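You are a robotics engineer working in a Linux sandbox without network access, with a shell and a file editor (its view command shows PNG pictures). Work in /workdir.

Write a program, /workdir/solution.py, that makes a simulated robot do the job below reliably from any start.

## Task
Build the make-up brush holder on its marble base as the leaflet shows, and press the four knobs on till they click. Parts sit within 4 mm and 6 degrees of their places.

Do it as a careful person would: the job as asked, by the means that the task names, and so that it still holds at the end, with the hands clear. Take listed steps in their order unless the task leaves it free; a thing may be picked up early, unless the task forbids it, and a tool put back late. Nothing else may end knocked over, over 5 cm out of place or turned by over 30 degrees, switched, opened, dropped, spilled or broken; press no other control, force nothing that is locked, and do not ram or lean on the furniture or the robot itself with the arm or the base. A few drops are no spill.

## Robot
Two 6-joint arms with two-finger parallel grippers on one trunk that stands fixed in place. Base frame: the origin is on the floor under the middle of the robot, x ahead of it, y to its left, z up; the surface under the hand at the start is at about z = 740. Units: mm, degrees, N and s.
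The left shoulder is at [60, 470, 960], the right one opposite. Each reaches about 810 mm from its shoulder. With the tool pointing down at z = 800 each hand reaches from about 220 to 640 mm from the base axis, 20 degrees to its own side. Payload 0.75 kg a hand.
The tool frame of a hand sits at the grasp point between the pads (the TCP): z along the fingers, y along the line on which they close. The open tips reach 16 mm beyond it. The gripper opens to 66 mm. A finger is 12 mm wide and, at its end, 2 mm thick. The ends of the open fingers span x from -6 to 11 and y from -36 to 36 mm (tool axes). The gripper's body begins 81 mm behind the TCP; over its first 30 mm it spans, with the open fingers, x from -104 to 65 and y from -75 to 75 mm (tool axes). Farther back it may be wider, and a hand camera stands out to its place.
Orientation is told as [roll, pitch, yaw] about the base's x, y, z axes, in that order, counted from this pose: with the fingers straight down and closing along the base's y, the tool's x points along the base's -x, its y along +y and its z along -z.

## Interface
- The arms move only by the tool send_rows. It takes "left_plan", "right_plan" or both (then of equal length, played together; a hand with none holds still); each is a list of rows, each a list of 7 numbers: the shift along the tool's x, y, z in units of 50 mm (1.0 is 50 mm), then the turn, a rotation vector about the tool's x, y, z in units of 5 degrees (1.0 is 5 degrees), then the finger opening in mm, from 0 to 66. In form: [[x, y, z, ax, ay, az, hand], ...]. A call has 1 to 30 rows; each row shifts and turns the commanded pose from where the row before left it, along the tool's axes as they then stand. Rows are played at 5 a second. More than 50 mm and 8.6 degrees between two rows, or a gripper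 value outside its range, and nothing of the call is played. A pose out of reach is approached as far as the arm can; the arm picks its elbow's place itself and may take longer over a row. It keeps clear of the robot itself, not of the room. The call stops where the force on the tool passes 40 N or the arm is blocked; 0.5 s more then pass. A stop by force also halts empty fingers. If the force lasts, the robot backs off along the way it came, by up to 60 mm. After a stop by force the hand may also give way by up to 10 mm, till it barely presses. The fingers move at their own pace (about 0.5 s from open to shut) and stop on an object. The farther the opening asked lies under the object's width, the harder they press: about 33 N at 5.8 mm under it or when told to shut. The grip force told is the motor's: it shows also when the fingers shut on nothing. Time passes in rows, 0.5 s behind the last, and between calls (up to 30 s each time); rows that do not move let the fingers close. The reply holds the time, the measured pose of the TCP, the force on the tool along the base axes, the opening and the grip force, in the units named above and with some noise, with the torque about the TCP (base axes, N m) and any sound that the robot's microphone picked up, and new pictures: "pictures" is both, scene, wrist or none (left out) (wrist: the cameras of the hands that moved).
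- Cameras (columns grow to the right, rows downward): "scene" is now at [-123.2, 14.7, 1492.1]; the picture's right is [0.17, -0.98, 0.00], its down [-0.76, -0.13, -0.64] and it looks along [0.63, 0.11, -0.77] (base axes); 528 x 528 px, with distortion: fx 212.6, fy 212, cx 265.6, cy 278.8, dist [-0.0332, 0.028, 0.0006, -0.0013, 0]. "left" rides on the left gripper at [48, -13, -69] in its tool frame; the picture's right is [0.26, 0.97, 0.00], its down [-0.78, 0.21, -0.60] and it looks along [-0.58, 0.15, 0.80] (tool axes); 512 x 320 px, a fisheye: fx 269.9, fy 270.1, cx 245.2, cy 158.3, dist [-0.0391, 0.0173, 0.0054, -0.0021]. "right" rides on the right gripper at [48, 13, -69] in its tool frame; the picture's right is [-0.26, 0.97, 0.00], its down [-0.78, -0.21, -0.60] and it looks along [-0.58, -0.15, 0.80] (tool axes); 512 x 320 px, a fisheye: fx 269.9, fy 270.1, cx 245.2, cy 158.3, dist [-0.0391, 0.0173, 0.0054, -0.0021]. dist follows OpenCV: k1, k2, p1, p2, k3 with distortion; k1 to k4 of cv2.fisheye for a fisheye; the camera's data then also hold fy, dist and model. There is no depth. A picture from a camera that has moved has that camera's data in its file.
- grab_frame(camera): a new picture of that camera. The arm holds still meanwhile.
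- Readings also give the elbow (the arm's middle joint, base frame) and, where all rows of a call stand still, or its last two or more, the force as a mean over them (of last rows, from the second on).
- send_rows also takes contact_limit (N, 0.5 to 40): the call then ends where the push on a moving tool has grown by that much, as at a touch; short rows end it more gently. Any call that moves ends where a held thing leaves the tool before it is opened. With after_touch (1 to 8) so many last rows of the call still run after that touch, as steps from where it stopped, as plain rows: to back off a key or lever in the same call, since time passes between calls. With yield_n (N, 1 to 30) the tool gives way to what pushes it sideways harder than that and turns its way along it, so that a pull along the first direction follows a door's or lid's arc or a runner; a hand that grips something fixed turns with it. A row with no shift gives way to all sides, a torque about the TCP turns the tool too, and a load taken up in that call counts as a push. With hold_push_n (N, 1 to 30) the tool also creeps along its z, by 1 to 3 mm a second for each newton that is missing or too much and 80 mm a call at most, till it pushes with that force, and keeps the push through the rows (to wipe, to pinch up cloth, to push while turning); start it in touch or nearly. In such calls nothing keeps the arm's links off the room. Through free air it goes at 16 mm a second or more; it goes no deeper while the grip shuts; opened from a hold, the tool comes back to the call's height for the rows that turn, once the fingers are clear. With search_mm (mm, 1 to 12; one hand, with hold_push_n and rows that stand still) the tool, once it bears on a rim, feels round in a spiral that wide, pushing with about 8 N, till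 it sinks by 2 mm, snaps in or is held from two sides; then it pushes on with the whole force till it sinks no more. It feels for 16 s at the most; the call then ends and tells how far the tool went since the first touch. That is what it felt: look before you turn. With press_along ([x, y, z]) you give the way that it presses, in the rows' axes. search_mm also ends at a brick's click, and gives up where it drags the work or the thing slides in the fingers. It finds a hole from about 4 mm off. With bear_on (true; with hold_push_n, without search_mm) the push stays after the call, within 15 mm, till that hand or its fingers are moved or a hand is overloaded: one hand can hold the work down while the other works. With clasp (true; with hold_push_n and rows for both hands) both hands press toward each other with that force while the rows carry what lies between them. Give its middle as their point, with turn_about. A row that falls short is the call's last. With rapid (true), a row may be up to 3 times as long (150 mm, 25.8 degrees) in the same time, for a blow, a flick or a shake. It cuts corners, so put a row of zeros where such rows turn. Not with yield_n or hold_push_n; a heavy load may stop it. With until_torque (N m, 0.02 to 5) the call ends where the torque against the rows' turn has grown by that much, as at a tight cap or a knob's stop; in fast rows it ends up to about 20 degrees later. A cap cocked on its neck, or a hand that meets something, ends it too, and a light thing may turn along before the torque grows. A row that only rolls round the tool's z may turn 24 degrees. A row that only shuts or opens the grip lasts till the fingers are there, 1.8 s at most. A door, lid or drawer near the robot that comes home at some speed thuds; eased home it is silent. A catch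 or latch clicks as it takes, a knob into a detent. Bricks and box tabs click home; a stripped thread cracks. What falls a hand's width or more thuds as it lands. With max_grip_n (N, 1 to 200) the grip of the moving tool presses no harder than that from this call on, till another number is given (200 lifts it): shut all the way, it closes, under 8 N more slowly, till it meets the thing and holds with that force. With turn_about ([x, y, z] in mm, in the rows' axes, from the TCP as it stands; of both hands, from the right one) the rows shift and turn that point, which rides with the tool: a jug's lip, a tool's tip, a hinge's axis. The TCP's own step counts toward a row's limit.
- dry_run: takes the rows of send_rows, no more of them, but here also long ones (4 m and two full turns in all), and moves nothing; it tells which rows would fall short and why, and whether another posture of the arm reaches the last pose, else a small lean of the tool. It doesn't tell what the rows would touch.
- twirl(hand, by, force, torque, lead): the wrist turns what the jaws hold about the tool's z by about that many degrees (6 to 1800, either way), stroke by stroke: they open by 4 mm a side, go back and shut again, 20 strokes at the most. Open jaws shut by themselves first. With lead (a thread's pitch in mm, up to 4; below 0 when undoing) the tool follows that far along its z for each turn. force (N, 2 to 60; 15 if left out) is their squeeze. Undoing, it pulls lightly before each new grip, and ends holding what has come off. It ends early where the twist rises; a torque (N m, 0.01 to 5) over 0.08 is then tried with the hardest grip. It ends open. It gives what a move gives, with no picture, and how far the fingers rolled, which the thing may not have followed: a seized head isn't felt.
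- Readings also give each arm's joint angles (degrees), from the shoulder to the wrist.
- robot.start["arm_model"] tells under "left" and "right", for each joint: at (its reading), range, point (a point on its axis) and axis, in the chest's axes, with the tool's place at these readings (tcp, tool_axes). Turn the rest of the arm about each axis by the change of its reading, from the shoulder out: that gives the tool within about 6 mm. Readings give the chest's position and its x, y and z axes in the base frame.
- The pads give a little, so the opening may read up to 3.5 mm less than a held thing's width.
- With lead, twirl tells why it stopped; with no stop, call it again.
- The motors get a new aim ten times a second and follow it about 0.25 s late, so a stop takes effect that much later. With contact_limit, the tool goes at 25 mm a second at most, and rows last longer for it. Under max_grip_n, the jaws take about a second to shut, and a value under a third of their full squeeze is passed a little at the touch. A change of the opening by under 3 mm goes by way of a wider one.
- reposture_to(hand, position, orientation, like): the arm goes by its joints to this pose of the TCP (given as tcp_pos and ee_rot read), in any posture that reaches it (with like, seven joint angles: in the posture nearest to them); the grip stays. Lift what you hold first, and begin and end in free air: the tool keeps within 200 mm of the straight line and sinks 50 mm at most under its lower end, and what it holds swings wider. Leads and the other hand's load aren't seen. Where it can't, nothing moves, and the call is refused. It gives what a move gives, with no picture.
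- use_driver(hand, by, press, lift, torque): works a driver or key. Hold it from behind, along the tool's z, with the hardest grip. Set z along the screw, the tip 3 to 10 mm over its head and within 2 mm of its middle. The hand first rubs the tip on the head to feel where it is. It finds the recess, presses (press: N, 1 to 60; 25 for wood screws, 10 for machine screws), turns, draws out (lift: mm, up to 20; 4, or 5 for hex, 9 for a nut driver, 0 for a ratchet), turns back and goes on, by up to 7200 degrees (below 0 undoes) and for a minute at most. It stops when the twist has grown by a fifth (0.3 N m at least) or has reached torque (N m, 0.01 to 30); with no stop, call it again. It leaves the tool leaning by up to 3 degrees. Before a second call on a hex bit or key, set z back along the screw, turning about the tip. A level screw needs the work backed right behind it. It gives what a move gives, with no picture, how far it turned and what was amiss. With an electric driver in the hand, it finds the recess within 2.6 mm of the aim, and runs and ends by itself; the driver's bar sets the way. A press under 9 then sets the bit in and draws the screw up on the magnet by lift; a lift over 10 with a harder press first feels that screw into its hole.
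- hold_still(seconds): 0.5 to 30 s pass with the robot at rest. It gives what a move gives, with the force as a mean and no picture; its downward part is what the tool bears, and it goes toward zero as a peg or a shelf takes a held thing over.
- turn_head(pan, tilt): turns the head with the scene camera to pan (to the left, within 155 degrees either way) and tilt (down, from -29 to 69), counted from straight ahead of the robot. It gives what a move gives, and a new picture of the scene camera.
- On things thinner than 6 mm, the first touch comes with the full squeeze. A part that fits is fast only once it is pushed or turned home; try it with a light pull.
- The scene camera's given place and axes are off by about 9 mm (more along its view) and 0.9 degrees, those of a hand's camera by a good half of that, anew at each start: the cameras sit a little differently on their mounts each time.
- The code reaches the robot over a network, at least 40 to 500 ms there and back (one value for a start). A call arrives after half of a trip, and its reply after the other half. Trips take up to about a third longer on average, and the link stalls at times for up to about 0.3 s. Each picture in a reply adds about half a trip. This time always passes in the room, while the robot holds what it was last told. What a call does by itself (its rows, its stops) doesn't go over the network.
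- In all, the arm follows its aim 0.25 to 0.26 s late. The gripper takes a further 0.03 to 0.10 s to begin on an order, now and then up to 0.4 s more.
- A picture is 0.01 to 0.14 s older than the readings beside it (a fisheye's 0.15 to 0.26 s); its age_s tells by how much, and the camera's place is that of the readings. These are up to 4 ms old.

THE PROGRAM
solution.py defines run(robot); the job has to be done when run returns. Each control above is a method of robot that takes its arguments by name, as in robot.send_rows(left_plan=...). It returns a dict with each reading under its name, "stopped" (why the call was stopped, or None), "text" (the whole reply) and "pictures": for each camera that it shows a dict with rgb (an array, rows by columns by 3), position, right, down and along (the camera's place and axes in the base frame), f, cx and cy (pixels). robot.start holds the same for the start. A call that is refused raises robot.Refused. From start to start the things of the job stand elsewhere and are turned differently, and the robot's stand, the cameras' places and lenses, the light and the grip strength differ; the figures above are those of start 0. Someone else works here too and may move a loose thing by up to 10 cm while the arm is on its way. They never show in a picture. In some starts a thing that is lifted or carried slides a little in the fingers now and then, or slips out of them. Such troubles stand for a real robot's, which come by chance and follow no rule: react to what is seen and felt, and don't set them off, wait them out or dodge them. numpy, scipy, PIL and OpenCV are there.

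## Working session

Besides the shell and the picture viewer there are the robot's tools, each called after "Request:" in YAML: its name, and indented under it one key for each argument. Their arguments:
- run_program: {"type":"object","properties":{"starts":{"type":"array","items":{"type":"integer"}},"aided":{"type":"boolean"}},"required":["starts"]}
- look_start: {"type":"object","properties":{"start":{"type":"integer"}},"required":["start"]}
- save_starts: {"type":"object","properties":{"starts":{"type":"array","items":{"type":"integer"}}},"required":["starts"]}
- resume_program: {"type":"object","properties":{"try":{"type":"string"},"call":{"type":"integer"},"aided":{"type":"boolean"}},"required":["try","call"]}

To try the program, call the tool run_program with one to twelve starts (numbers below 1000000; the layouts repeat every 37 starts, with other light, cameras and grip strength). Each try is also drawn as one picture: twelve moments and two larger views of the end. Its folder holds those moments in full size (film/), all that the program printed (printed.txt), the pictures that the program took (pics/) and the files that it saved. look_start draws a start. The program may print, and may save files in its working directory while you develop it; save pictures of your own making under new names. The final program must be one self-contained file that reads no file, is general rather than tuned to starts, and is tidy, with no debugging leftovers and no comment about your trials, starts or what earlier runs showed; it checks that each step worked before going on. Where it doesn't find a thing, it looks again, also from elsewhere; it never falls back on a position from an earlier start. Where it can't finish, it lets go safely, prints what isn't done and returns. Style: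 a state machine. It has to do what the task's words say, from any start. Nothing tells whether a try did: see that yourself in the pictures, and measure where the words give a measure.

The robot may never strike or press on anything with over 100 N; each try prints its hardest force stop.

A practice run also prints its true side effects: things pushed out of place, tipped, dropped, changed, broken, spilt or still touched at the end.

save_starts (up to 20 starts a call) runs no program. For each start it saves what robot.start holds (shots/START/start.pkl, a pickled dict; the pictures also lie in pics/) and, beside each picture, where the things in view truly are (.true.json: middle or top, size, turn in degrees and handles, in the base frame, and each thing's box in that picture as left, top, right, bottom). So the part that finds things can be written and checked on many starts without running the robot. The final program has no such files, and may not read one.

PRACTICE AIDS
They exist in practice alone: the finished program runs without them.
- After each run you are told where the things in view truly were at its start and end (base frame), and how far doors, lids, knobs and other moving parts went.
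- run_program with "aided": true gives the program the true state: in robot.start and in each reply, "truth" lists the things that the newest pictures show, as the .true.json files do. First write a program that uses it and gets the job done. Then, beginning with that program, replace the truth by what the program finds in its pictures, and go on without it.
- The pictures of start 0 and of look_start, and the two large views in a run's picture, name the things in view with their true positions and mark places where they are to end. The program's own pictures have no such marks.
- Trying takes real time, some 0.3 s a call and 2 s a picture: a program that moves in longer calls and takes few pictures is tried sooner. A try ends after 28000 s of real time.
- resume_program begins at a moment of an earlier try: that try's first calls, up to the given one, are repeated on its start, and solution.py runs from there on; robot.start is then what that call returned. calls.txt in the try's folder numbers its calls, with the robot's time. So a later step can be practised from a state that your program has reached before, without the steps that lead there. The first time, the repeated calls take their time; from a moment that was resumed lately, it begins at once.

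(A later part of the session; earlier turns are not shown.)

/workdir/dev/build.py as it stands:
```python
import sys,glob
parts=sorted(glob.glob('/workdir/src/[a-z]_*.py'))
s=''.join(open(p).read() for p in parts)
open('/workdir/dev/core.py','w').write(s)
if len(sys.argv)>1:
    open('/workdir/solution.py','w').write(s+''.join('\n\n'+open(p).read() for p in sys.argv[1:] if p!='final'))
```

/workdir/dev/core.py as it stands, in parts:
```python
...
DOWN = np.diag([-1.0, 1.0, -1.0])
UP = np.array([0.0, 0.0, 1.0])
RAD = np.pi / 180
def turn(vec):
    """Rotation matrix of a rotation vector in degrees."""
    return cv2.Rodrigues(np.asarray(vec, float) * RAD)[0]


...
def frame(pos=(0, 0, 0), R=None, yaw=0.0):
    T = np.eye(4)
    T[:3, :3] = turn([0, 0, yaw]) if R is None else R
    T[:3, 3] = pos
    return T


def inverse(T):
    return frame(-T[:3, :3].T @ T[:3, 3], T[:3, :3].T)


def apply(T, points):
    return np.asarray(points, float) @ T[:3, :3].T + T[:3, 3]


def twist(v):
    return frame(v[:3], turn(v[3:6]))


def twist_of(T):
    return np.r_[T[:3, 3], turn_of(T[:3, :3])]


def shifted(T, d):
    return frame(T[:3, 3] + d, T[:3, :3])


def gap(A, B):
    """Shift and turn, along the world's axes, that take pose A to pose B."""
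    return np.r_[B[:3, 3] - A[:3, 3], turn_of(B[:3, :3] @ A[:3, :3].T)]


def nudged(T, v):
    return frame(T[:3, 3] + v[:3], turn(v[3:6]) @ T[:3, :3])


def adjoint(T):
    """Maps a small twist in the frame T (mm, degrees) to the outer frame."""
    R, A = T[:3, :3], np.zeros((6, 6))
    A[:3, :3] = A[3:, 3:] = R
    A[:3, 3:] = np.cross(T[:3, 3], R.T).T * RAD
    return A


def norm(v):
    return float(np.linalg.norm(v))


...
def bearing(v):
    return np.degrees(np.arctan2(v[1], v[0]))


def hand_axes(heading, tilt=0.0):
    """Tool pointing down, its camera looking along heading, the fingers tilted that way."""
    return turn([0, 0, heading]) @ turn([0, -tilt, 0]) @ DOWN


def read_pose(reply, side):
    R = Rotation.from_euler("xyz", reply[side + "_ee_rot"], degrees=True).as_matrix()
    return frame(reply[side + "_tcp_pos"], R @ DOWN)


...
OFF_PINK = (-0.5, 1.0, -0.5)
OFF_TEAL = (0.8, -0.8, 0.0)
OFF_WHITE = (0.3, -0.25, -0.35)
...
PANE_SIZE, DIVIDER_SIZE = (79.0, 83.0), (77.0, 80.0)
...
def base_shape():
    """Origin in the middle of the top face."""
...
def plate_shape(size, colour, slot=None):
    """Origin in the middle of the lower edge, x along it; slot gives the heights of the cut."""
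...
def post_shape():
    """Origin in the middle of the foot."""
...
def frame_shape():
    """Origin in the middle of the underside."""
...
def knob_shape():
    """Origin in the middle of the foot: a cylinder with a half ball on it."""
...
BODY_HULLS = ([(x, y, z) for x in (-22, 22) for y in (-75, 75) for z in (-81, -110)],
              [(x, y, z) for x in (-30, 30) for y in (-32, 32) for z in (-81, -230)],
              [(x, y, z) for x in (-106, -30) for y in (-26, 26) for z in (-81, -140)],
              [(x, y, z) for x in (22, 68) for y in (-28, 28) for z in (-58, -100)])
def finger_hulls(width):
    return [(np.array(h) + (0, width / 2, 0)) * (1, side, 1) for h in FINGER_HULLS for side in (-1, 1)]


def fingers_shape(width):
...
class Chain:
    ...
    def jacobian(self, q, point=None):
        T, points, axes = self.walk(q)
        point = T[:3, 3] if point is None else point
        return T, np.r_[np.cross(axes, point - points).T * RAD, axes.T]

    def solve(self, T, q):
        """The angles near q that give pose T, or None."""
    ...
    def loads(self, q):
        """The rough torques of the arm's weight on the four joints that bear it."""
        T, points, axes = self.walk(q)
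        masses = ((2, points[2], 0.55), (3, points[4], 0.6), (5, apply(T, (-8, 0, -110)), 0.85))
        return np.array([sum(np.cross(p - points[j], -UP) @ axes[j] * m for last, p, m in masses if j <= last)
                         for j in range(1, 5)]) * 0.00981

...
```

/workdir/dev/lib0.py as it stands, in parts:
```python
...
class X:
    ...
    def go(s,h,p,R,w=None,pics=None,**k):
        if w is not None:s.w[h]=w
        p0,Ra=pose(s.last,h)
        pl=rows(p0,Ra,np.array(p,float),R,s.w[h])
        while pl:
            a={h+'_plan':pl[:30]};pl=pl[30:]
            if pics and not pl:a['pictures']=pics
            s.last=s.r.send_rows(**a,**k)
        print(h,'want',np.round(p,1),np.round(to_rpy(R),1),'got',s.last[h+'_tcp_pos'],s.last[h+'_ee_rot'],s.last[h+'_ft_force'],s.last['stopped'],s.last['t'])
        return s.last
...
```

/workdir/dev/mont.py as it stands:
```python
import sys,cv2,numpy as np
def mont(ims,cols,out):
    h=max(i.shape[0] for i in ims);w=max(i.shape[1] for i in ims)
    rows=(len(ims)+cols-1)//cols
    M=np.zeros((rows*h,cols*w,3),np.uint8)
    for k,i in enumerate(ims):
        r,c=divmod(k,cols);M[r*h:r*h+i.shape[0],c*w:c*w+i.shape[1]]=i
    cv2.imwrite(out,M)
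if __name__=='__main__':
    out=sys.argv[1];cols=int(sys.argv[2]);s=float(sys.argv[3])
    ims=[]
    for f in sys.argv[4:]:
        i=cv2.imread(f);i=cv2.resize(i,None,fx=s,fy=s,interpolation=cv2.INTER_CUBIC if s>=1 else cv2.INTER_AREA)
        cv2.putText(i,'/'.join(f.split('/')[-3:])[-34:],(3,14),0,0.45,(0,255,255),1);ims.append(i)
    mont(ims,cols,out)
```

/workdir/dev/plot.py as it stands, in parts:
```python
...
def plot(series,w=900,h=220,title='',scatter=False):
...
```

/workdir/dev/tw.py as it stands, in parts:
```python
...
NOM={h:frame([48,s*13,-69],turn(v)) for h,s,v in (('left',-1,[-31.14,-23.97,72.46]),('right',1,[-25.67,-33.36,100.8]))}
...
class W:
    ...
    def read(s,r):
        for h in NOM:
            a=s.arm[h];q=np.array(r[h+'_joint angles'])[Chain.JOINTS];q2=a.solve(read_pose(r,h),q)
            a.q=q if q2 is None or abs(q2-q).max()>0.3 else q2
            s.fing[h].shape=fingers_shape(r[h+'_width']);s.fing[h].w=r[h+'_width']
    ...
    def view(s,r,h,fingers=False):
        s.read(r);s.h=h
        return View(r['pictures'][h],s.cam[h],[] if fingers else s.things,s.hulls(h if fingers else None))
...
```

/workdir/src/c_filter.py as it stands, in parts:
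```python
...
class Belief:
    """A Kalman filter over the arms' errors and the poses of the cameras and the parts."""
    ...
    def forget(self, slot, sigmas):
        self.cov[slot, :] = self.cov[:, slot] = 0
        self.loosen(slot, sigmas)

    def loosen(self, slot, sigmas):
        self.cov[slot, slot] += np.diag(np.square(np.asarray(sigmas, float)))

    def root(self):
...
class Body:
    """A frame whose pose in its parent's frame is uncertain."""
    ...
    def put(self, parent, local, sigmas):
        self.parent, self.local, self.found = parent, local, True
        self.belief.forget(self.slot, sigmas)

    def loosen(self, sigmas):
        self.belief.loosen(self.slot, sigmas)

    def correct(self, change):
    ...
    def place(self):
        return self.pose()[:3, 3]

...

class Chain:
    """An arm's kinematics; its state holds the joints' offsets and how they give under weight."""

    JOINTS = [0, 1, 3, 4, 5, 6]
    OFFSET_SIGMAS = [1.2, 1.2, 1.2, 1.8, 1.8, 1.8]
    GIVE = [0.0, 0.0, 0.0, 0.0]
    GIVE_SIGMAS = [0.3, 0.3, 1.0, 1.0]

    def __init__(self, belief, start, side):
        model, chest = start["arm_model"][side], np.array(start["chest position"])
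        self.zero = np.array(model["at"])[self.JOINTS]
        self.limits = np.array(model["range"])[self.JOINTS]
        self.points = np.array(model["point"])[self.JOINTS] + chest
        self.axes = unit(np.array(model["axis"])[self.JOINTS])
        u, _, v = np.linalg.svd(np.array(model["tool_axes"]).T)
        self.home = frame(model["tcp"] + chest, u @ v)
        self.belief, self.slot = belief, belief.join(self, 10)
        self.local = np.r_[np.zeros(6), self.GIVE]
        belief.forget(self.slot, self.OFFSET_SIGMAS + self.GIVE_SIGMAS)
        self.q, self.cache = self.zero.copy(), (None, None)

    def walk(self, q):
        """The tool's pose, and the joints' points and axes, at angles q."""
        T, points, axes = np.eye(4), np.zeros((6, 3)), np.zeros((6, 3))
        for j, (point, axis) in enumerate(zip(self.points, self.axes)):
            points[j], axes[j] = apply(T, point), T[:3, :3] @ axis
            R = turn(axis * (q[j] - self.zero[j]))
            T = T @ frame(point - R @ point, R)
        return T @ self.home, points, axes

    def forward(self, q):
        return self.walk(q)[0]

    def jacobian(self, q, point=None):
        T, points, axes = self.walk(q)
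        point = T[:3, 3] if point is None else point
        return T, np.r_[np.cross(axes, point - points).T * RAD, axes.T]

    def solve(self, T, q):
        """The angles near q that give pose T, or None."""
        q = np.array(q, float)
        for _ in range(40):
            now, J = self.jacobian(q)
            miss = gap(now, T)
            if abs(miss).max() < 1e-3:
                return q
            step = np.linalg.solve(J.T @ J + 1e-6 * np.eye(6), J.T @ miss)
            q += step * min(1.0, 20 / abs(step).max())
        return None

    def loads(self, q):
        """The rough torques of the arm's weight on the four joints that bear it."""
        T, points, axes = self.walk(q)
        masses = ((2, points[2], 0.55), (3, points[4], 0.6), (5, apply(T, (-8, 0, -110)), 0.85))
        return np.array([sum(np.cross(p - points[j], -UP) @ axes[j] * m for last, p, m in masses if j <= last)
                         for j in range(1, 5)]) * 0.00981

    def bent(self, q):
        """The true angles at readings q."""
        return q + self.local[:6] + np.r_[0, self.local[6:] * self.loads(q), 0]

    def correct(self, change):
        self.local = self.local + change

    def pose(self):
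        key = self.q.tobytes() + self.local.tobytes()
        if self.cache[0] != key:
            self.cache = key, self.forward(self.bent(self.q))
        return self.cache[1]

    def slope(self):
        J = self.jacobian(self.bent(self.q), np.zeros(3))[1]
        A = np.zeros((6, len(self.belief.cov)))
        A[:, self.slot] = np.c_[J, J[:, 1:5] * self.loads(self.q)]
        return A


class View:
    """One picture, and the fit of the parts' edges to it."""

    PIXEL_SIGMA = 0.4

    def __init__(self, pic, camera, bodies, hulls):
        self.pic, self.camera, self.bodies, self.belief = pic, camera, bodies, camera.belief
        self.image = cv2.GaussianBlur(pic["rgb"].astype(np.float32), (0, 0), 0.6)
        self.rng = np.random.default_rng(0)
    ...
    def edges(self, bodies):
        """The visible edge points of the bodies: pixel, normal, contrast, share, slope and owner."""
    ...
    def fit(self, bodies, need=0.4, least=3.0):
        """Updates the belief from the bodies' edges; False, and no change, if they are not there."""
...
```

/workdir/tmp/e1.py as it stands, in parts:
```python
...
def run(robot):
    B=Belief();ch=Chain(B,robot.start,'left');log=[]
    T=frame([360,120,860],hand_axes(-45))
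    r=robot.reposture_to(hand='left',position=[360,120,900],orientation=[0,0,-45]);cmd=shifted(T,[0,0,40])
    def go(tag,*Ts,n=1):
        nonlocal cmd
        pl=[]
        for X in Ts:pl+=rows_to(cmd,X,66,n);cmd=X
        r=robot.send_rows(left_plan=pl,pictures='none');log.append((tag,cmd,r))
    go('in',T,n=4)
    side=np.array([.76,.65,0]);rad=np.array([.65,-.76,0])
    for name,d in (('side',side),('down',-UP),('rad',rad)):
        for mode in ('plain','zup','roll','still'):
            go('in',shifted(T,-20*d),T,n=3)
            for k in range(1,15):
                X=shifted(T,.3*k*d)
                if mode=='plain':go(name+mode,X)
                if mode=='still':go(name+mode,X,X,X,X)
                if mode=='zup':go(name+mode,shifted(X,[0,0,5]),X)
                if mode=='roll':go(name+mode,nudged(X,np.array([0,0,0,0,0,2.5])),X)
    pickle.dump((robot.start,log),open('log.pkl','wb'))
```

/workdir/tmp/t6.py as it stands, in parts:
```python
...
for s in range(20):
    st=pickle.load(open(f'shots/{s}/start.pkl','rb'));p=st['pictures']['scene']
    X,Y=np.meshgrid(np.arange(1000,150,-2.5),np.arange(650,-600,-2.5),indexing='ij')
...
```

View /workdir/tmp/a.png

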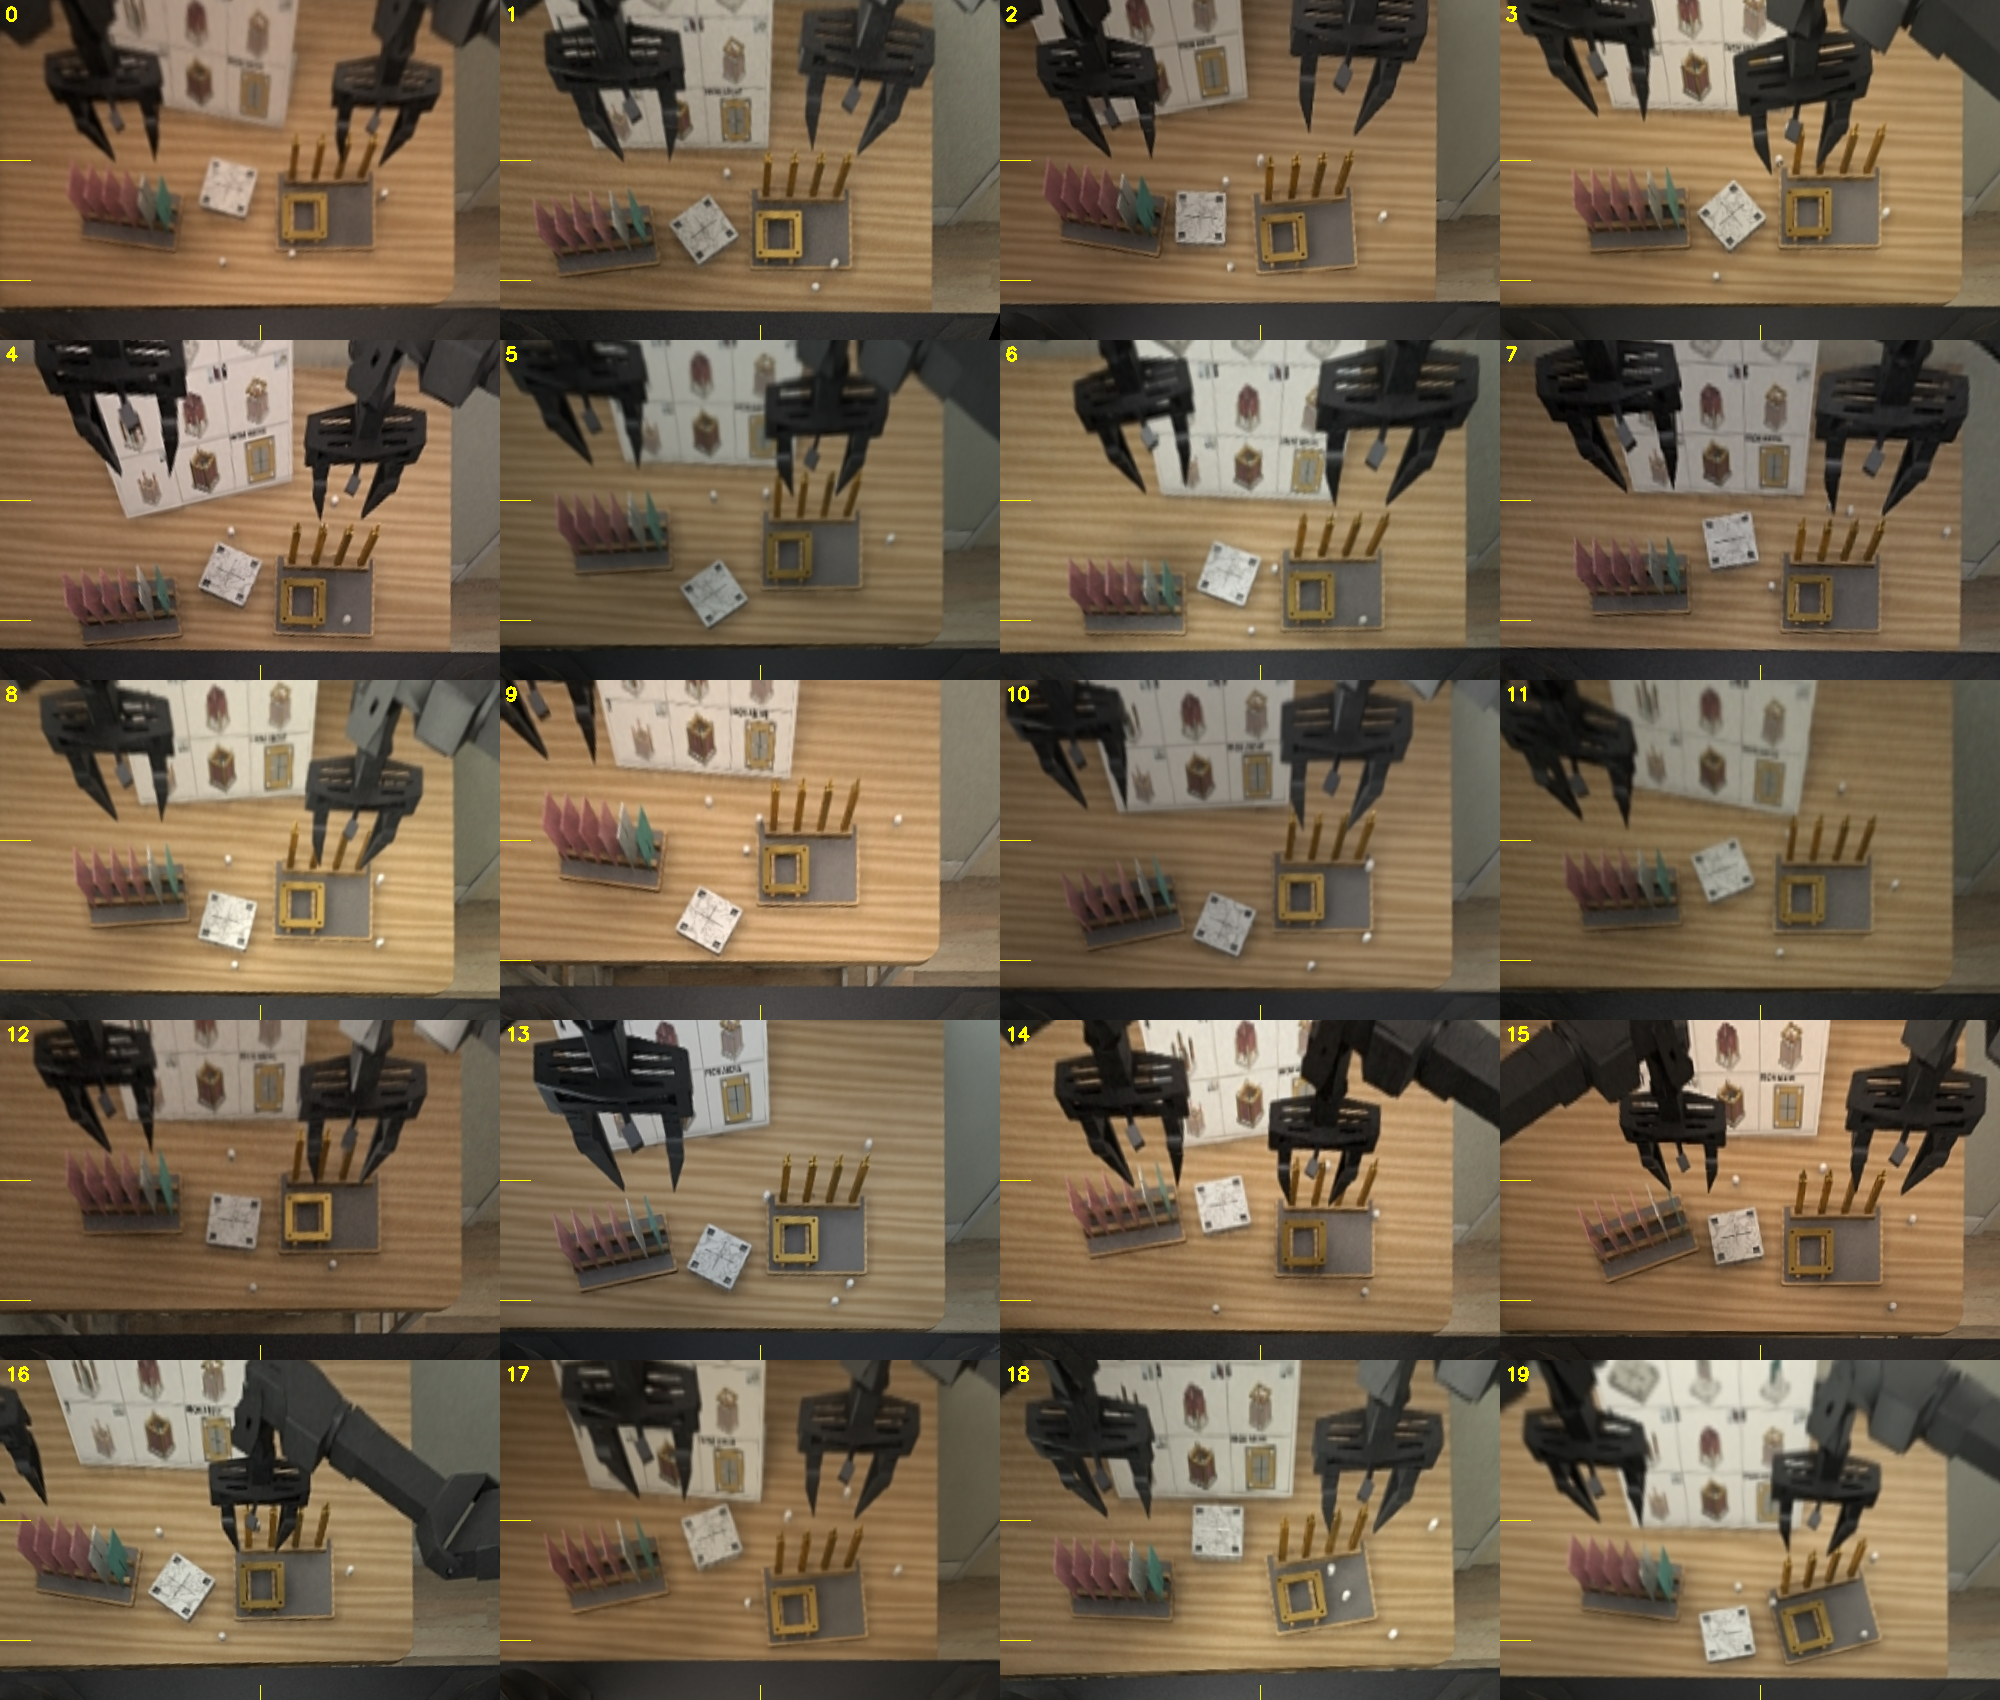

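```bash
cd /workdir && cat > tmp/t7.py <<'E'
import sys;sys.path[:0]=['dev']
from tw import *
from plot import plot
ims=[];S=[[] for _ in range(6)]
for s in (4,8,19):
    st,log=pickle.load(open('runs/006_start%s/log.pkl'%s,'rb'))
    w=W(st,[]);D={h:[] for h in NOM}
    for tag,h,cmd,r in log:
        if tag!='cal':continue
        w.read(r);a=w.arm[h];qc=a.solve(cmd,a.q);T,J=a.jacobian(a.q)
        tau=J[:3].T@np.array(r[h+'_mean force'])/RAD/1000+J[3:].T@np.array(r[h+'_ft_torque'])
        D[h].append(np.r_[a.q-qc,tau,0,a.loads(a.q),0])
    for h in NOM:
        X=np.array(D[h])[1:];o=[]
        for j in range(6):
            A=np.c_[X[:,j],X[:,12+j],np.ones(len(X))];c=np.linalg.lstsq(A,X[:,6+j],rcond=None)[0];o.append('%s %.2f'%(c,(X[:,6+j]-A@c).std()));S[j].append((X[:,j],X[:,6+j]))
        print(s,h,*o[:3])
mont([plot(S[j],w=500,h=300,title='j%d tau vs lag'%(j+1),scatter=True) for j in range(6)],3,'tmp/a.png')
E
python tmp/t7.py
```

```text
4 left [ 0.69  0.   -0.16] 0.30 [-0.16  0.1   0.1 ] 0.51 [ 3.68  1.67 -7.71] 1.82
4 right [0.   0.   0.13] 0.43 [ 0.03  0.22 -0.98] 0.69 [ 3.6   1.01 -5.97] 2.23
8 left [-0.13  0.   -0.14] 0.35 [ 0.06  0.19 -0.71] 0.67 [ 5.6  -2.6   7.26] 1.89
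8 right [-0.94  0.    0.06] 0.42 [-0.51  0.15 -0.01] 0.42 [  3.54   5.15 -22.67] 2.31
19 left [ 0.72  0.   -0.16] 0.37 [-0.23  0.17 -0.31] 0.49 [ 5.08  1.39 -7.36] 1.33
19 right [-0.13  0.    0.04] 0.28 [-0.06  0.4  -2.59] 0.96 [ 6.62 -1.    2.  ] 1.86
```

View /workdir/tmp/a.png

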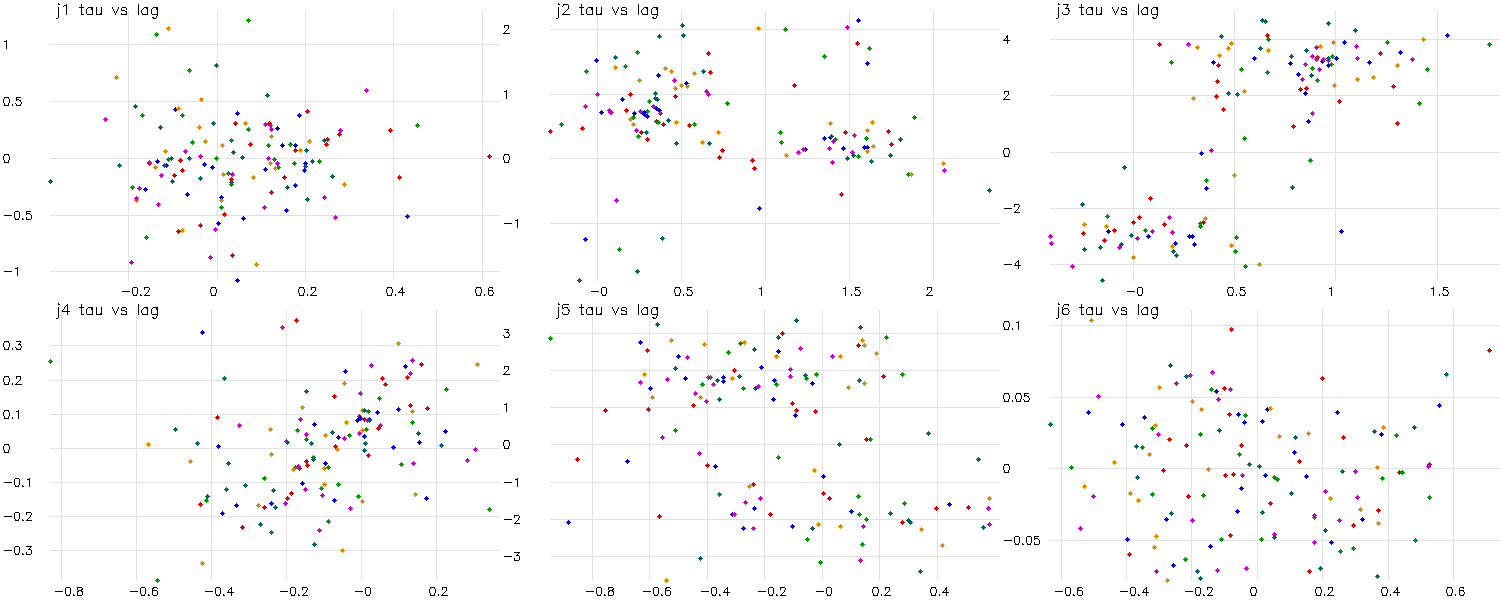

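```bash
cd /workdir && python - <<'E'
s=open('src/c_filter.py').read()
a=s.index('class Chain:');b=s.index('class View:')
chain='''class Chain:
    """An arm's kinematics; its state holds the joints' offsets and how they give under weight."""

    UPPER, FOREARM, HAND = np.array([59.6, 0.0, 300.0]), 300.0, 199.7
    LOWEST = np.array([-120, -60, 35, -130, 14, -168])
    HIGHEST = np.array([120, 66, 165, 130, 120, 168])
    ERRORS = [0, 0, 0, 0, 0, 0, 0.02, -0.1, -0.2, -0.2]
    ERROR_SIGMAS = [1.1, 0.9, 0.9, 2.6, 1.8, 2.6, 0.05, 0.12, 0.3, 0.5]

    def __init__(self, belief, shoulder):
        self.belief, self.slot, self.shoulder = belief, belief.join(self, 10), shoulder
        self.local = np.array(self.ERRORS)
        belief.forget(self.slot, self.ERROR_SIGMAS)
        self.q, self.cache = np.zeros(6), (None, None)

    def walk(self, q):
        """The tool's pose, and the joints' points and axes, at angles q."""
        waist = turn([0, 0, q[0]])
        fore = waist @ turn([0, q[1] + q[2], 0])
        rolled = fore @ turn([0, 0, q[3]])
        R = rolled @ turn([0, q[4], 0]) @ turn([0, 0, q[5]])
        elbow = self.shoulder + waist @ turn([0, q[1], 0]) @ self.UPPER
        wrist = elbow + self.FOREARM * fore[:, 2]
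        points = np.array([self.shoulder, self.shoulder, elbow, wrist, wrist, wrist])
        axes = np.array([UP, waist[:, 1], waist[:, 1], fore[:, 2], rolled[:, 1], R[:, 2]])
        return frame(wrist + self.HAND * R[:, 2], R), points, axes

    def forward(self, q):
        return self.walk(q)[0]

    def solve(self, T):
        """The angles that give pose T with the elbow up; a stretched arm if it is too far."""
        x, y, h = T[:3, 3] - self.HAND * T[:3, 2] - self.shoulder
        a, b, r = norm(self.UPPER), self.FOREARM, np.hypot(x, y)
        crook = np.arctan2(self.UPPER[0], self.UPPER[2])
        bend = np.arccos(np.clip((r * r + h * h - a * a - b * b) / (2 * a * b), -1, 1))
        lift = np.arctan2(r, h) - np.arctan2(b * np.sin(bend), a + b * np.cos(bend))
        q = np.degrees([np.arctan2(y, x), lift - crook, bend + crook])
        M = (turn([0, 0, q[0]]) @ turn([0, q[1] + q[2], 0])).T @ T[:3, :3]
        wrist = [np.arctan2(M[1, 2], M[0, 2]), np.arccos(np.clip(M[2, 2], -1, 1)), np.arctan2(M[2, 1], -M[2, 0])]
        return np.r_[q, np.degrees(wrist)]

    def allows(self, q):
        return bool((q > self.LOWEST).all() and (q < self.HIGHEST).all())

    def jacobian(self, q, point):
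        _, points, axes = self.walk(q)
        return np.r_[np.cross(axes, point - points).T * RAD, axes.T]

    def loads(self, q):
        """The rough torques of the arm's weight on the four joints that bear it."""
        T, points, axes = self.walk(q)
        arms = np.array([points[2], points[3], apply(T, (-8, 0, -110))]) - points[1:5, None]
        masses = np.array([(0.55, 0.6, 0.85), (0, 0.6, 0.85), (0, 0, 0.85), (0, 0, 0.85)])
        moment = (arms * masses[..., None]).sum(1)
        return (moment[:, 0] * axes[1:5, 1] - moment[:, 1] * axes[1:5, 0]) * 0.00981

    def error(self, q):
        """True angles less read angles."""
        return self.local[:6] + np.r_[0, self.local[6:] * self.loads(q), 0]

    def correct(self, change):
        self.local = self.local + change

    def pose(self):
        key = self.q.tobytes() + self.local.tobytes()
        if self.cache[0] != key:
            self.cache = key, self.forward(self.q + self.error(self.q))
        return self.cache[1]

    def slope(self):
        J = self.jacobian(self.q + self.error(self.q), np.zeros(3))
        A = np.zeros((6, len(self.belief.cov)))
        A[:, self.slot] = np.c_[J, J[:, 1:5] * self.loads(self.q)]
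        return A


'''
s=s[:a]+chain+s[b:]
s=s.replace('''    def loosen(self, sigmas):
        self.belief.loosen(self.slot, sigmas)
''','''    def loosen(self, sigmas, about=None):
        """Adds doubt along the axes of this frame, or of the world pose given."""
        A = np.eye(6) if about is None else adjoint(inverse(self.pose()) @ about)
        self.belief.cov[self.slot, self.slot] += A @ np.diag(np.square(sigmas)) @ A.T

    def fade(self, keep, sigmas):
        """Lets a small random offset drift on."""
        self.local = twist(keep * twist_of(self.local))
        self.belief.cov[self.slot, :] *= keep
        self.belief.cov[:, self.slot] *= keep
        self.loosen(np.sqrt(1 - keep ** 2) * np.asarray(sigmas))

    def join(self, parent):
        """Goes over to another parent, staying where it is."""
        T, A = self.pose(), np.eye(len(self.belief.cov))
        A[self.slot] = adjoint(inverse(T)) @ (self.slope() - (0 if parent is None else parent.slope()))
        self.belief.cov = A @ self.belief.cov @ A.T
        self.parent, self.local = parent, T if parent is None else inverse(parent.pose()) @ T
''')
s=s.replace('''        self.loosen(slot, sigmas)

    def loosen(self, slot, sigmas):
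        self.cov[slot, slot] += np.diag(np.square(np.asarray(sigmas, float)))
''','''        self.cov[slot, slot] = np.diag(np.square(np.asarray(sigmas, float)))
''')
open('src/c_filter.py','w').write(s)
E
cat > src/d_hand.py <<'E'


# ---------------------------------------------------------------- the arms

class Trouble(Exception):
    """A step did not work."""


def between(A, B, step, angle):
    """Evenly spaced poses from A (left out) to B."""
    v = gap(A, B)
    count = int(max(1, np.ceil(norm(v[:3]) / step), np.ceil(norm(v[3:]) / angle)))
    return [nudged(A, v * k / count) for k in range(1, count + 1)]


class Hand:
    """One arm: its estimated true pose, and moves that allow for its sag and friction."""

    MOUNTS = {"left": frame([48, -13, -69], turn([-31.14, -23.97, 72.46])),
              "right": frame([48, 13, -69], turn([-25.67, -33.36, 100.8]))}
    MOUNT_SIGMAS = [2.7, 2.7, 7.0, 0.3, 0.35, 0.3]
    PLAY = [0.45, 0.45, 0.5, 0.12, 0.12, 0.08]
    STIFFNESS = np.array([43, 265, 227, 10, 37, 10]) * RAD

    def __init__(self, rig, side):
        self.rig, self.side = rig, side
        shoulder = np.array(rig.robot.start["chest position"]) + (60, 470 if side == "left" else -470, 0)
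        self.chain = Chain(rig.belief, shoulder)
        self.tool, self.camera = Body(rig.belief, "tool"), Body(rig.belief, "camera")
        self.tool.put(self.chain, np.eye(4), self.PLAY)
        self.camera.put(self.tool, self.MOUNTS[side], self.MOUNT_SIGMAS)
        self.reading = self.aim = read_pose(rig.robot.start, side)
        self.opening, self.bias, self.way, self.load = 66.0, np.zeros(6), np.zeros(6), None
        self.read(rig.robot.start)

    def read(self, reply):
        reading = read_pose(reply, self.side)
        moved = gap(self.reading, reading)
        self.tool.fade(np.exp(-norm(moved[:3]) / 150 - norm(moved[3:]) / 30 - 0.002), self.PLAY)
        self.reading, self.chain.q = reading, self.chain.solve(reading)
        self.width, self.force = reply[self.side + "_width"], np.array(reply[self.side + "_ft_force"])

    def pose(self):
        return self.tool.pose()

    def angles(self, T):
        """What the joints read when the tool truly stands at T."""
        q = self.chain.solve(T @ inverse(self.tool.local))
        return q - self.chain.error(q)

    def aim_for(self, q, way, push):
        """The command that brings the joints, turning the given way, to q and pushes with a force."""
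        loads = self.chain.loads(q)
        sag = np.array([0, 0.15 * loads[0], 0.1 * loads[1], 0, 0, 0]) + self.bias
        friction = np.array([0.08, 0.11 * abs(loads[0]), 0.45, 0.12, 0.15, 0.18])
        torque = push @ self.chain.jacobian(q, self.chain.forward(q)[:3, 3])[:3] / RAD / 1000
        return self.chain.forward(q - sag + way * friction + torque / self.STIFFNESS)

    def rows_to(self, aim):
        rows = []
        for T in between(self.aim, aim, 45.0, 8.0):
            v = gap(self.aim, T).reshape(2, 3) @ self.aim[:3, :3]
            rows.append([*(v[0] / 50).tolist(), *(v[1] / 5).tolist(), float(self.opening)])
            self.aim = T
        return rows

    def send(self, rows, **options):
        for first in range(0, len(rows), 30):
            plan = {self.side + "_plan": rows[first:first + 30]}
            reply = self.rig.call("send_rows", pictures="none", **plan, **options)
            if reply["stopped"]:
                self.aim = self.reading
                raise Trouble(f"the {self.side} arm was stopped: {reply['stopped']}")

    def play(self, angles, push=(0, 0, 0), free=True):
        """Takes the joints through the given readings, one a row; in free air it learns their sag."""
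        rows, last = [], self.chain.q
        for q in angles:
            self.way = np.tanh((q - last) / 0.06)
            rows += self.rows_to(self.aim_for(q, self.way, np.asarray(push, float)))
            last = q
        self.send(rows)
        if free:
            self.bias = np.clip(self.bias + 0.5 * (self.chain.q - last), -1.5, 1.5)

    def glide(self, *poses, step=15.0, **options):
        """Moves in straight lines through true poses."""
        path = [self.pose()]
        for T in poses:
            path += between(path[-1], T, step, step / 3)
        self.play([self.angles(T) for T in path[1:]], **options)

    def settle(self, goal, tip=(0, 0, 0), slack=(0.7, 1.5), tries=6):
        """Corrects until a point of the tool is at its place, sideways and in height."""
        for _ in range(tries):
            miss = apply(goal, tip) - apply(self.pose(), tip)
            if norm(miss[:2]) < slack[0] and abs(miss[2]) < slack[1] and norm(gap(self.pose(), goal)[3:]) < 0.7:
                return
            self.glide(goal)

    def grip(self, opening, rows=2):
        self.opening = opening
        self.send([[0.0] * 6 + [float(opening)]] * rows)

    def jump(self, T):
        """Goes to a pose in free air by the robot's own planner, which also fixes the command."""
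        angles = Rotation.from_matrix(T[:3, :3] @ DOWN).as_euler("xyz", degrees=True)
        self.rig.call("reposture_to", hand=self.side, position=T[:3, 3].tolist(), orientation=angles.tolist())
        self.aim = T


class Rig:
    """The robot with its cameras, and the things that it knows of."""

    def __init__(self, robot):
        self.robot, self.belief, self.things, self.heard = robot, Belief(), [], ""
        self.left, self.right = self.hands = Hand(self, "left"), Hand(self, "right")

    def call(self, name, **arguments):
        reply = getattr(self.robot, name)(**arguments)
        for hand in self.hands:
            hand.read(reply)
        return reply

    def other(self, hand):
        return self.right if hand is self.left else self.left

    def add(self, name, shape):
        self.things.append(Body(self.belief, name, shape))
        return self.things[-1]

    def hulls(self, viewer=None, fingers=True):
        hulls = []
        for hand in self.hands:
            own = hand is viewer
            pieces = list(BODY_HULLS[:3] if own else BODY_HULLS)
            pieces += finger_hulls(hand.width) if fingers or not own else []
            hulls += [apply(hand.pose(), piece) for piece in pieces]
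        return hulls

    def look(self, hand):
        """A picture from the hand's camera, taken at rest."""
        plan = {hand.side + "_plan": [[0.0] * 6 + [float(hand.opening)]]}
        pic = self.call("send_rows", pictures="wrist", **plan)["pictures"][hand.side]
        return View(pic, hand.camera, [t for t in self.things if t.found], self.hulls(hand))

    def calibrate(self, hand, pic):
        """Finds how the camera sits on its mount from the outline of the open fingers."""
        hand.tool.shape = fingers_shape(hand.width)
        return View(pic, hand.camera, [], self.hulls(hand, fingers=False)).fit([hand.tool], need=0.6)
E
cat > tmp/dbg.py <<'E'
import pickle,time
np.set_printoptions(precision=2,suppress=True,linewidth=170)
LOG=[]
_call=Rig.call
def _logged(self,name,**a):
    r=_call(self,name,**a)
    LOG.append(dict(name=name,args=a,reply={k:v for k,v in r.items() if k!='pictures'},aim={h.side:h.aim for h in self.hands},pose={h.side:h.pose() for h in self.hands},tag=TAG[0]))
    return r
Rig.call=_logged
TAG=['']
def dump():pickle.dump(LOG,open('log.pkl','wb'))
NV=[0]
def draw(view,bodies,name='',s=2):
    im=cv2.resize(view.pic['rgb'][...,::-1].copy(),None,fx=s,fy=s,interpolation=cv2.INTER_CUBIC)
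    uv,n,c,share,sl,own=view.edges(bodies)
    for p,sh in zip(uv,share):
        cv2.circle(im,tuple(int(v) for v in ((p+.5)*s-.5)*16),10,(0,255,0) if sh>0.04 else (255,128,0),-1,cv2.LINE_AA,4)
    if view.pic['model']=='fisheye':im=im[::-1,::-1].copy()
    cv2.putText(im,'%d %s'%(NV[0],name),(5,20),0,.6,(0,255,255),1)
    cv2.imwrite('v%03d.jpg'%NV[0],im);NV[0]+=1
SH={'marble base':(base_shape(),1),'pink pane':(plate_shape(PANE_SIZE,OFF_PINK),0),'white divider':(plate_shape(DIVIDER_SIZE,OFF_WHITE,(40,80)),0),'teal divider':(plate_shape(DIVIDER_SIZE,OFF_TEAL,(0,40)),0),'grooved post':(post_shape(),0),'top frame':(frame_shape(),0),'pearl knob':(knob_shape(),0)}
def from_truth(rig,truth):
    for t in truth:
        if t['name'] in SH:
            sh,top=SH[t['name']];b=rig.add(t['name'],sh);lean=2 if 'pane' in t['name'] or 'divider' in t['name'] else 0.2
            b.put(None,frame([*t['centre'][:2],t['foot_top_z'][top]],yaw=t['yaw']),[1.5,1.5,.5,lean,.1,1])
E
cat > tmp/e2.py <<'E'
def run(robot):
    rig=Rig(robot);L=rig.left;from_truth(rig,robot.start['truth']);base=rig.things[0]
    for h in rig.hands:print(rig.calibrate(h,robot.start['pictures'][h.side]))
    rig.right.jump(frame([350,-330,1000],hand_axes(0)))
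    c=base.place();hd=bearing(c-L.chain.shoulder)
    L.jump(frame(c+[-40,40,180],hand_axes(hd)))
    v=rig.look(L);print(v.fit([base]),v.support[base])
    rng=np.random.default_rng(0);TAG[0]='servo'
    for k in range(6):
        G=frame(c+[0,0,110]+rng.uniform(-15,15,3),hand_axes(hd+rng.uniform(-10,10)));o=[]
        for i in range(6):
            L.glide(G);o.append(gap(G,L.pose())[:3])
        print(' '.join('%.1f/%.1f'%(norm(e[:2]),e[2]) for e in o),L.bias)
    L.grip(0)
    spot=apply(base.pose(),[20,20,0]);G=frame(spot+[0,0,16],hand_axes(hd))
    L.glide(shifted(G,[0,0,20]));L.settle(shifted(G,[0,0,8]))
    TAG[0]='down';L.glide(shifted(G,[0,0,2]),step=3)
    for k in range(14):
        L.send(L.rows_to(shifted(L.aim,[0,0,-2.5])));print('dn',gap(G,L.pose()),L.force)
    rad=turn([0,0,hd])[:,0];side=turn([0,0,hd])[:,1]
    for name,d in (('side',side),('rad',rad)):
        TAG[0]=name
        for s in [1]*3+[-1]*6+[1]*3:
            L.send(L.rows_to(shifted(L.aim,4*s*d)));g=gap(G,L.pose());print(name,s,np.r_[g[:3]@rad,g[:3]@side,g[2]],np.r_[L.force@rad,L.force@side,L.force[2]])
    L.glide(shifted(G,[0,0,100]),free=False);dump()
E
python dev/build.py tmp/dbg.py tmp/e2.py
```

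```text
(no output)
```

Request:
run_program:
  starts: [4]
  aided: true

```text
start 4: the program crashed; ended at 47 s after 54 calls; force stops 1, the hardest at 48 N; side effects: none; picture: runs/008_start4/film.png
truly, at the start (base frame, mm): marble base middle [401.0, 61.0, 748.0], turned 67.0 degrees; pink pane middle [306.0, 412.0, 795.0], turned 6.0 degrees; pink pane middle [310.0, 372.0, 795.0], turned 6.0 degrees; pink pane middle [314.0, 332.0, 795.0], turned 6.0 degrees; pink pane middle [318.0, 292.0, 795.0], turned 6.0 degrees; white divider middle [322.0, 253.0, 793.0], turned 6.0 degrees; teal divider middle [326.0, 213.0, 793.0], turned 6.0 degrees; grooved post middle [430.0, -88.0, 808.0], turned -91.0 degrees; grooved post middle [429.0, -144.0, 808.0], turned -91.0 degrees; grooved post middle [428.0, -200.0, 808.0], turned -91.0 degrees; grooved post middle [427.0, -256.0, 808.0], turned -91.0 degrees; top frame middle [330.0, -115.0, 764.0], turned -91.0 degrees; pearl knob middle [292.0, -223.0, 758.0], turned 46.0 degrees; pearl knob middle [520.0, -169.0, 749.0], turned -92.0 degrees; pearl knob middle [588.0, -194.0, 749.0], turned 72.0 degrees; post board middle [357.0, -170.0, 751.0], turned -91.0 degrees
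truly, at the end (base frame, mm): marble base middle [401.0, 61.0, 748.0], turned 67.0 degrees; pink pane middle [306.0, 412.0, 795.0], turned 6.0 degrees; pink pane middle [310.0, 372.0, 795.0], turned 6.0 degrees; pink pane middle [314.0, 332.0, 795.0], turned 6.0 degrees; pink pane middle [318.0, 292.0, 795.0], turned 6.0 degrees; white divider middle [322.0, 253.0, 793.0], turned 6.0 degrees; teal divider middle [326.0, 213.0, 793.0], turned 6.0 degrees; grooved post middle [430.0, -88.0, 808.0], turned -91.0 degrees; grooved post middle [429.0, -144.0, 808.0], turned -91.0 degrees; grooved post middle [428.0, -200.0, 808.0], turned -91.0 degrees; grooved post middle [427.0, -256.0, 808.0], turned -91.0 degrees; top frame middle [330.0, -115.0, 764.0], turned -91.0 degrees; pearl knob middle [292.0, -223.0, 758.0], turned 46.0 degrees; pearl knob middle [520.0, -169.0, 749.0], turned -92.0 degrees; pearl knob middle [510.0, 60.0, 749.0], turned -124.0 degrees; pearl knob middle [588.0, -194.0, 749.0], turned 72.0 degrees
True
True
True (np.float64(0.8860227121524183), np.float64(66.36285714285714))
2.4/0.7 0.5/0.4 0.7/0.4 0.7/-0.5 0.6/1.7 1.9/-2.2 [ 0.08  0.09 -0.21 -0.03  0.18  0.22]
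2.6/0.0 1.9/-0.2 1.6/-0.8 1.1/2.4 1.5/0.9 1.9/-2.4 [-0.05 -0.23  0.36  0.05 -0.29 -0.07]
1.6/1.0 0.8/0.7 0.7/0.8 0.2/0.7 0.5/-1.0 1.7/1.2 [ 0.05 -0.01 -0.38  0.08  0.28 -0.07]
1.5/-1.9 1.4/2.4 1.4/1.0 0.9/-2.2 1.6/-0.1 1.8/-1.0 [-0.06 -0.24  0.23  0.04 -0.26  0.09]
3.7/0.8 1.0/0.1 0.9/-0.2 0.9/0.7 0.9/0.9 0.8/-0.9 [ 0.06 -0.15 -0.06 -0.07  0.17  0.17]
2.7/-1.3 0.2/-1.3 0.5/-0.5 0.3/-0.6 0.0/0.9 0.2/-0.2 [-0.1  -0.19  0.3   0.05 -0.17 -0.01]
dn [-0.4  -0.08  0.66 -0.04 -0.06 -0.04] [-1.3  1.6  3.9]
dn [ 0.19 -0.79 -0.65 -0.28 -0.24 -0.04] [ 0.7 -1.   6.4]
dn [ 0.29 -0.79 -0.65 -0.28 -0.24 -0.04] [ 1.  -0.4 10.8]
dn [ 0.39 -0.79 -0.75 -0.28 -0.24 -0.04] [-1.3  2.4 16.1]
dn [ 0.39 -0.79 -0.76 -0.36 -0.3  -0.04] [-3.5  2.7 19.3]
dn [ 0.49 -0.89 -0.76 -0.36 -0.3  -0.04] [-4.2  6.5 23.7]
dn [ 0.58 -0.89 -0.86 -0.36 -0.3  -0.04] [-7.3  8.5 27.2]
dn [ 0.58 -0.89 -0.86 -0.36 -0.3  -0.04] [-12.7  14.7  30.8]
dn [ 0.68 -0.99 -0.96 -0.43 -0.37 -0.04] [-10.6  13.2  36.1]
Traceback (most recent call last):
  File "solution.py", line 887, in run
    L.send(L.rows_to(shifted(L.aim,[0,0,-2.5])));print('dn',gap(G,L.pose()),L.force)
    ~~~~~~^^^^^^^^^^^^^^^^^^^^^^^^^^^^^^^^^^^^^^
  File "solution.py", line 761, in send
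    raise Trouble(f"the {self.side} arm was stopped: {reply['stopped']}")
<run_path>.Trouble: the left arm was stopped: stopped in row 1 (left hand): the force on the tool passed its limit at 48 N (the readings are from after the stop); the commanded pose is now the measured one
```

```bash
cd /workdir && cat > tmp/e2.py <<'E'
def run(robot):
    rig=Rig(robot);L=rig.left;from_truth(rig,robot.start['truth']);base=rig.things[0]
    for h in rig.hands:print(rig.calibrate(h,robot.start['pictures'][h.side]))
    rig.right.jump(frame([350,-330,1000],hand_axes(0)))
    c=base.place();hd=bearing(c-L.chain.shoulder)
    L.jump(frame(c+[-40,40,180],hand_axes(hd)))
    v=rig.look(L);print(v.fit([base]),v.support[base])
    L.grip(0)
    try:
      for spot,tilt in ((apply(base.pose(),[20,20,0]),0),(np.array([480,130,740.]),35),(np.array([280,90,740.]),0)):
        hd=bearing(spot-L.chain.shoulder);R=hand_axes(hd,tilt);G=frame(spot-16*R[:,2],R)
        L.glide(shifted(G,[0,0,100]),shifted(G,[0,0,20]));L.settle(shifted(G,[0,0,8]))
        TAG[0]='x';L.glide(shifted(G,[0,0,2]),step=3)
        rad=turn([0,0,hd])[:,0];side=turn([0,0,hd])[:,1]
        for name,d,seq in (('dn',-UP,[1]*3),('side',side,[1]*2+[-1]*4+[1]*2),('rad',rad,[1]*2+[-1]*4+[1]*2),('dn',-UP,[1]*2)):
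            TAG[0]=name+str(int(spot[0]))
            for s in seq:
                L.send(L.rows_to(shifted(L.aim,3*s*d))+[[0,0,0,0,0,0,0]]*3);g=gap(G,L.pose());F=np.array(LOG[-1]['reply']['left_mean force']);print(name,s,np.r_[g[:3]@rad,g[:3]@side,g[2]].round(1),np.r_[F@rad,F@side,F[2]].round(1))
        TAG[0]='x';L.glide(shifted(G,[0,0,100]),free=False)
    finally:dump()
E
python dev/build.py tmp/dbg.py tmp/e2.py
```

```text
(no output)
```

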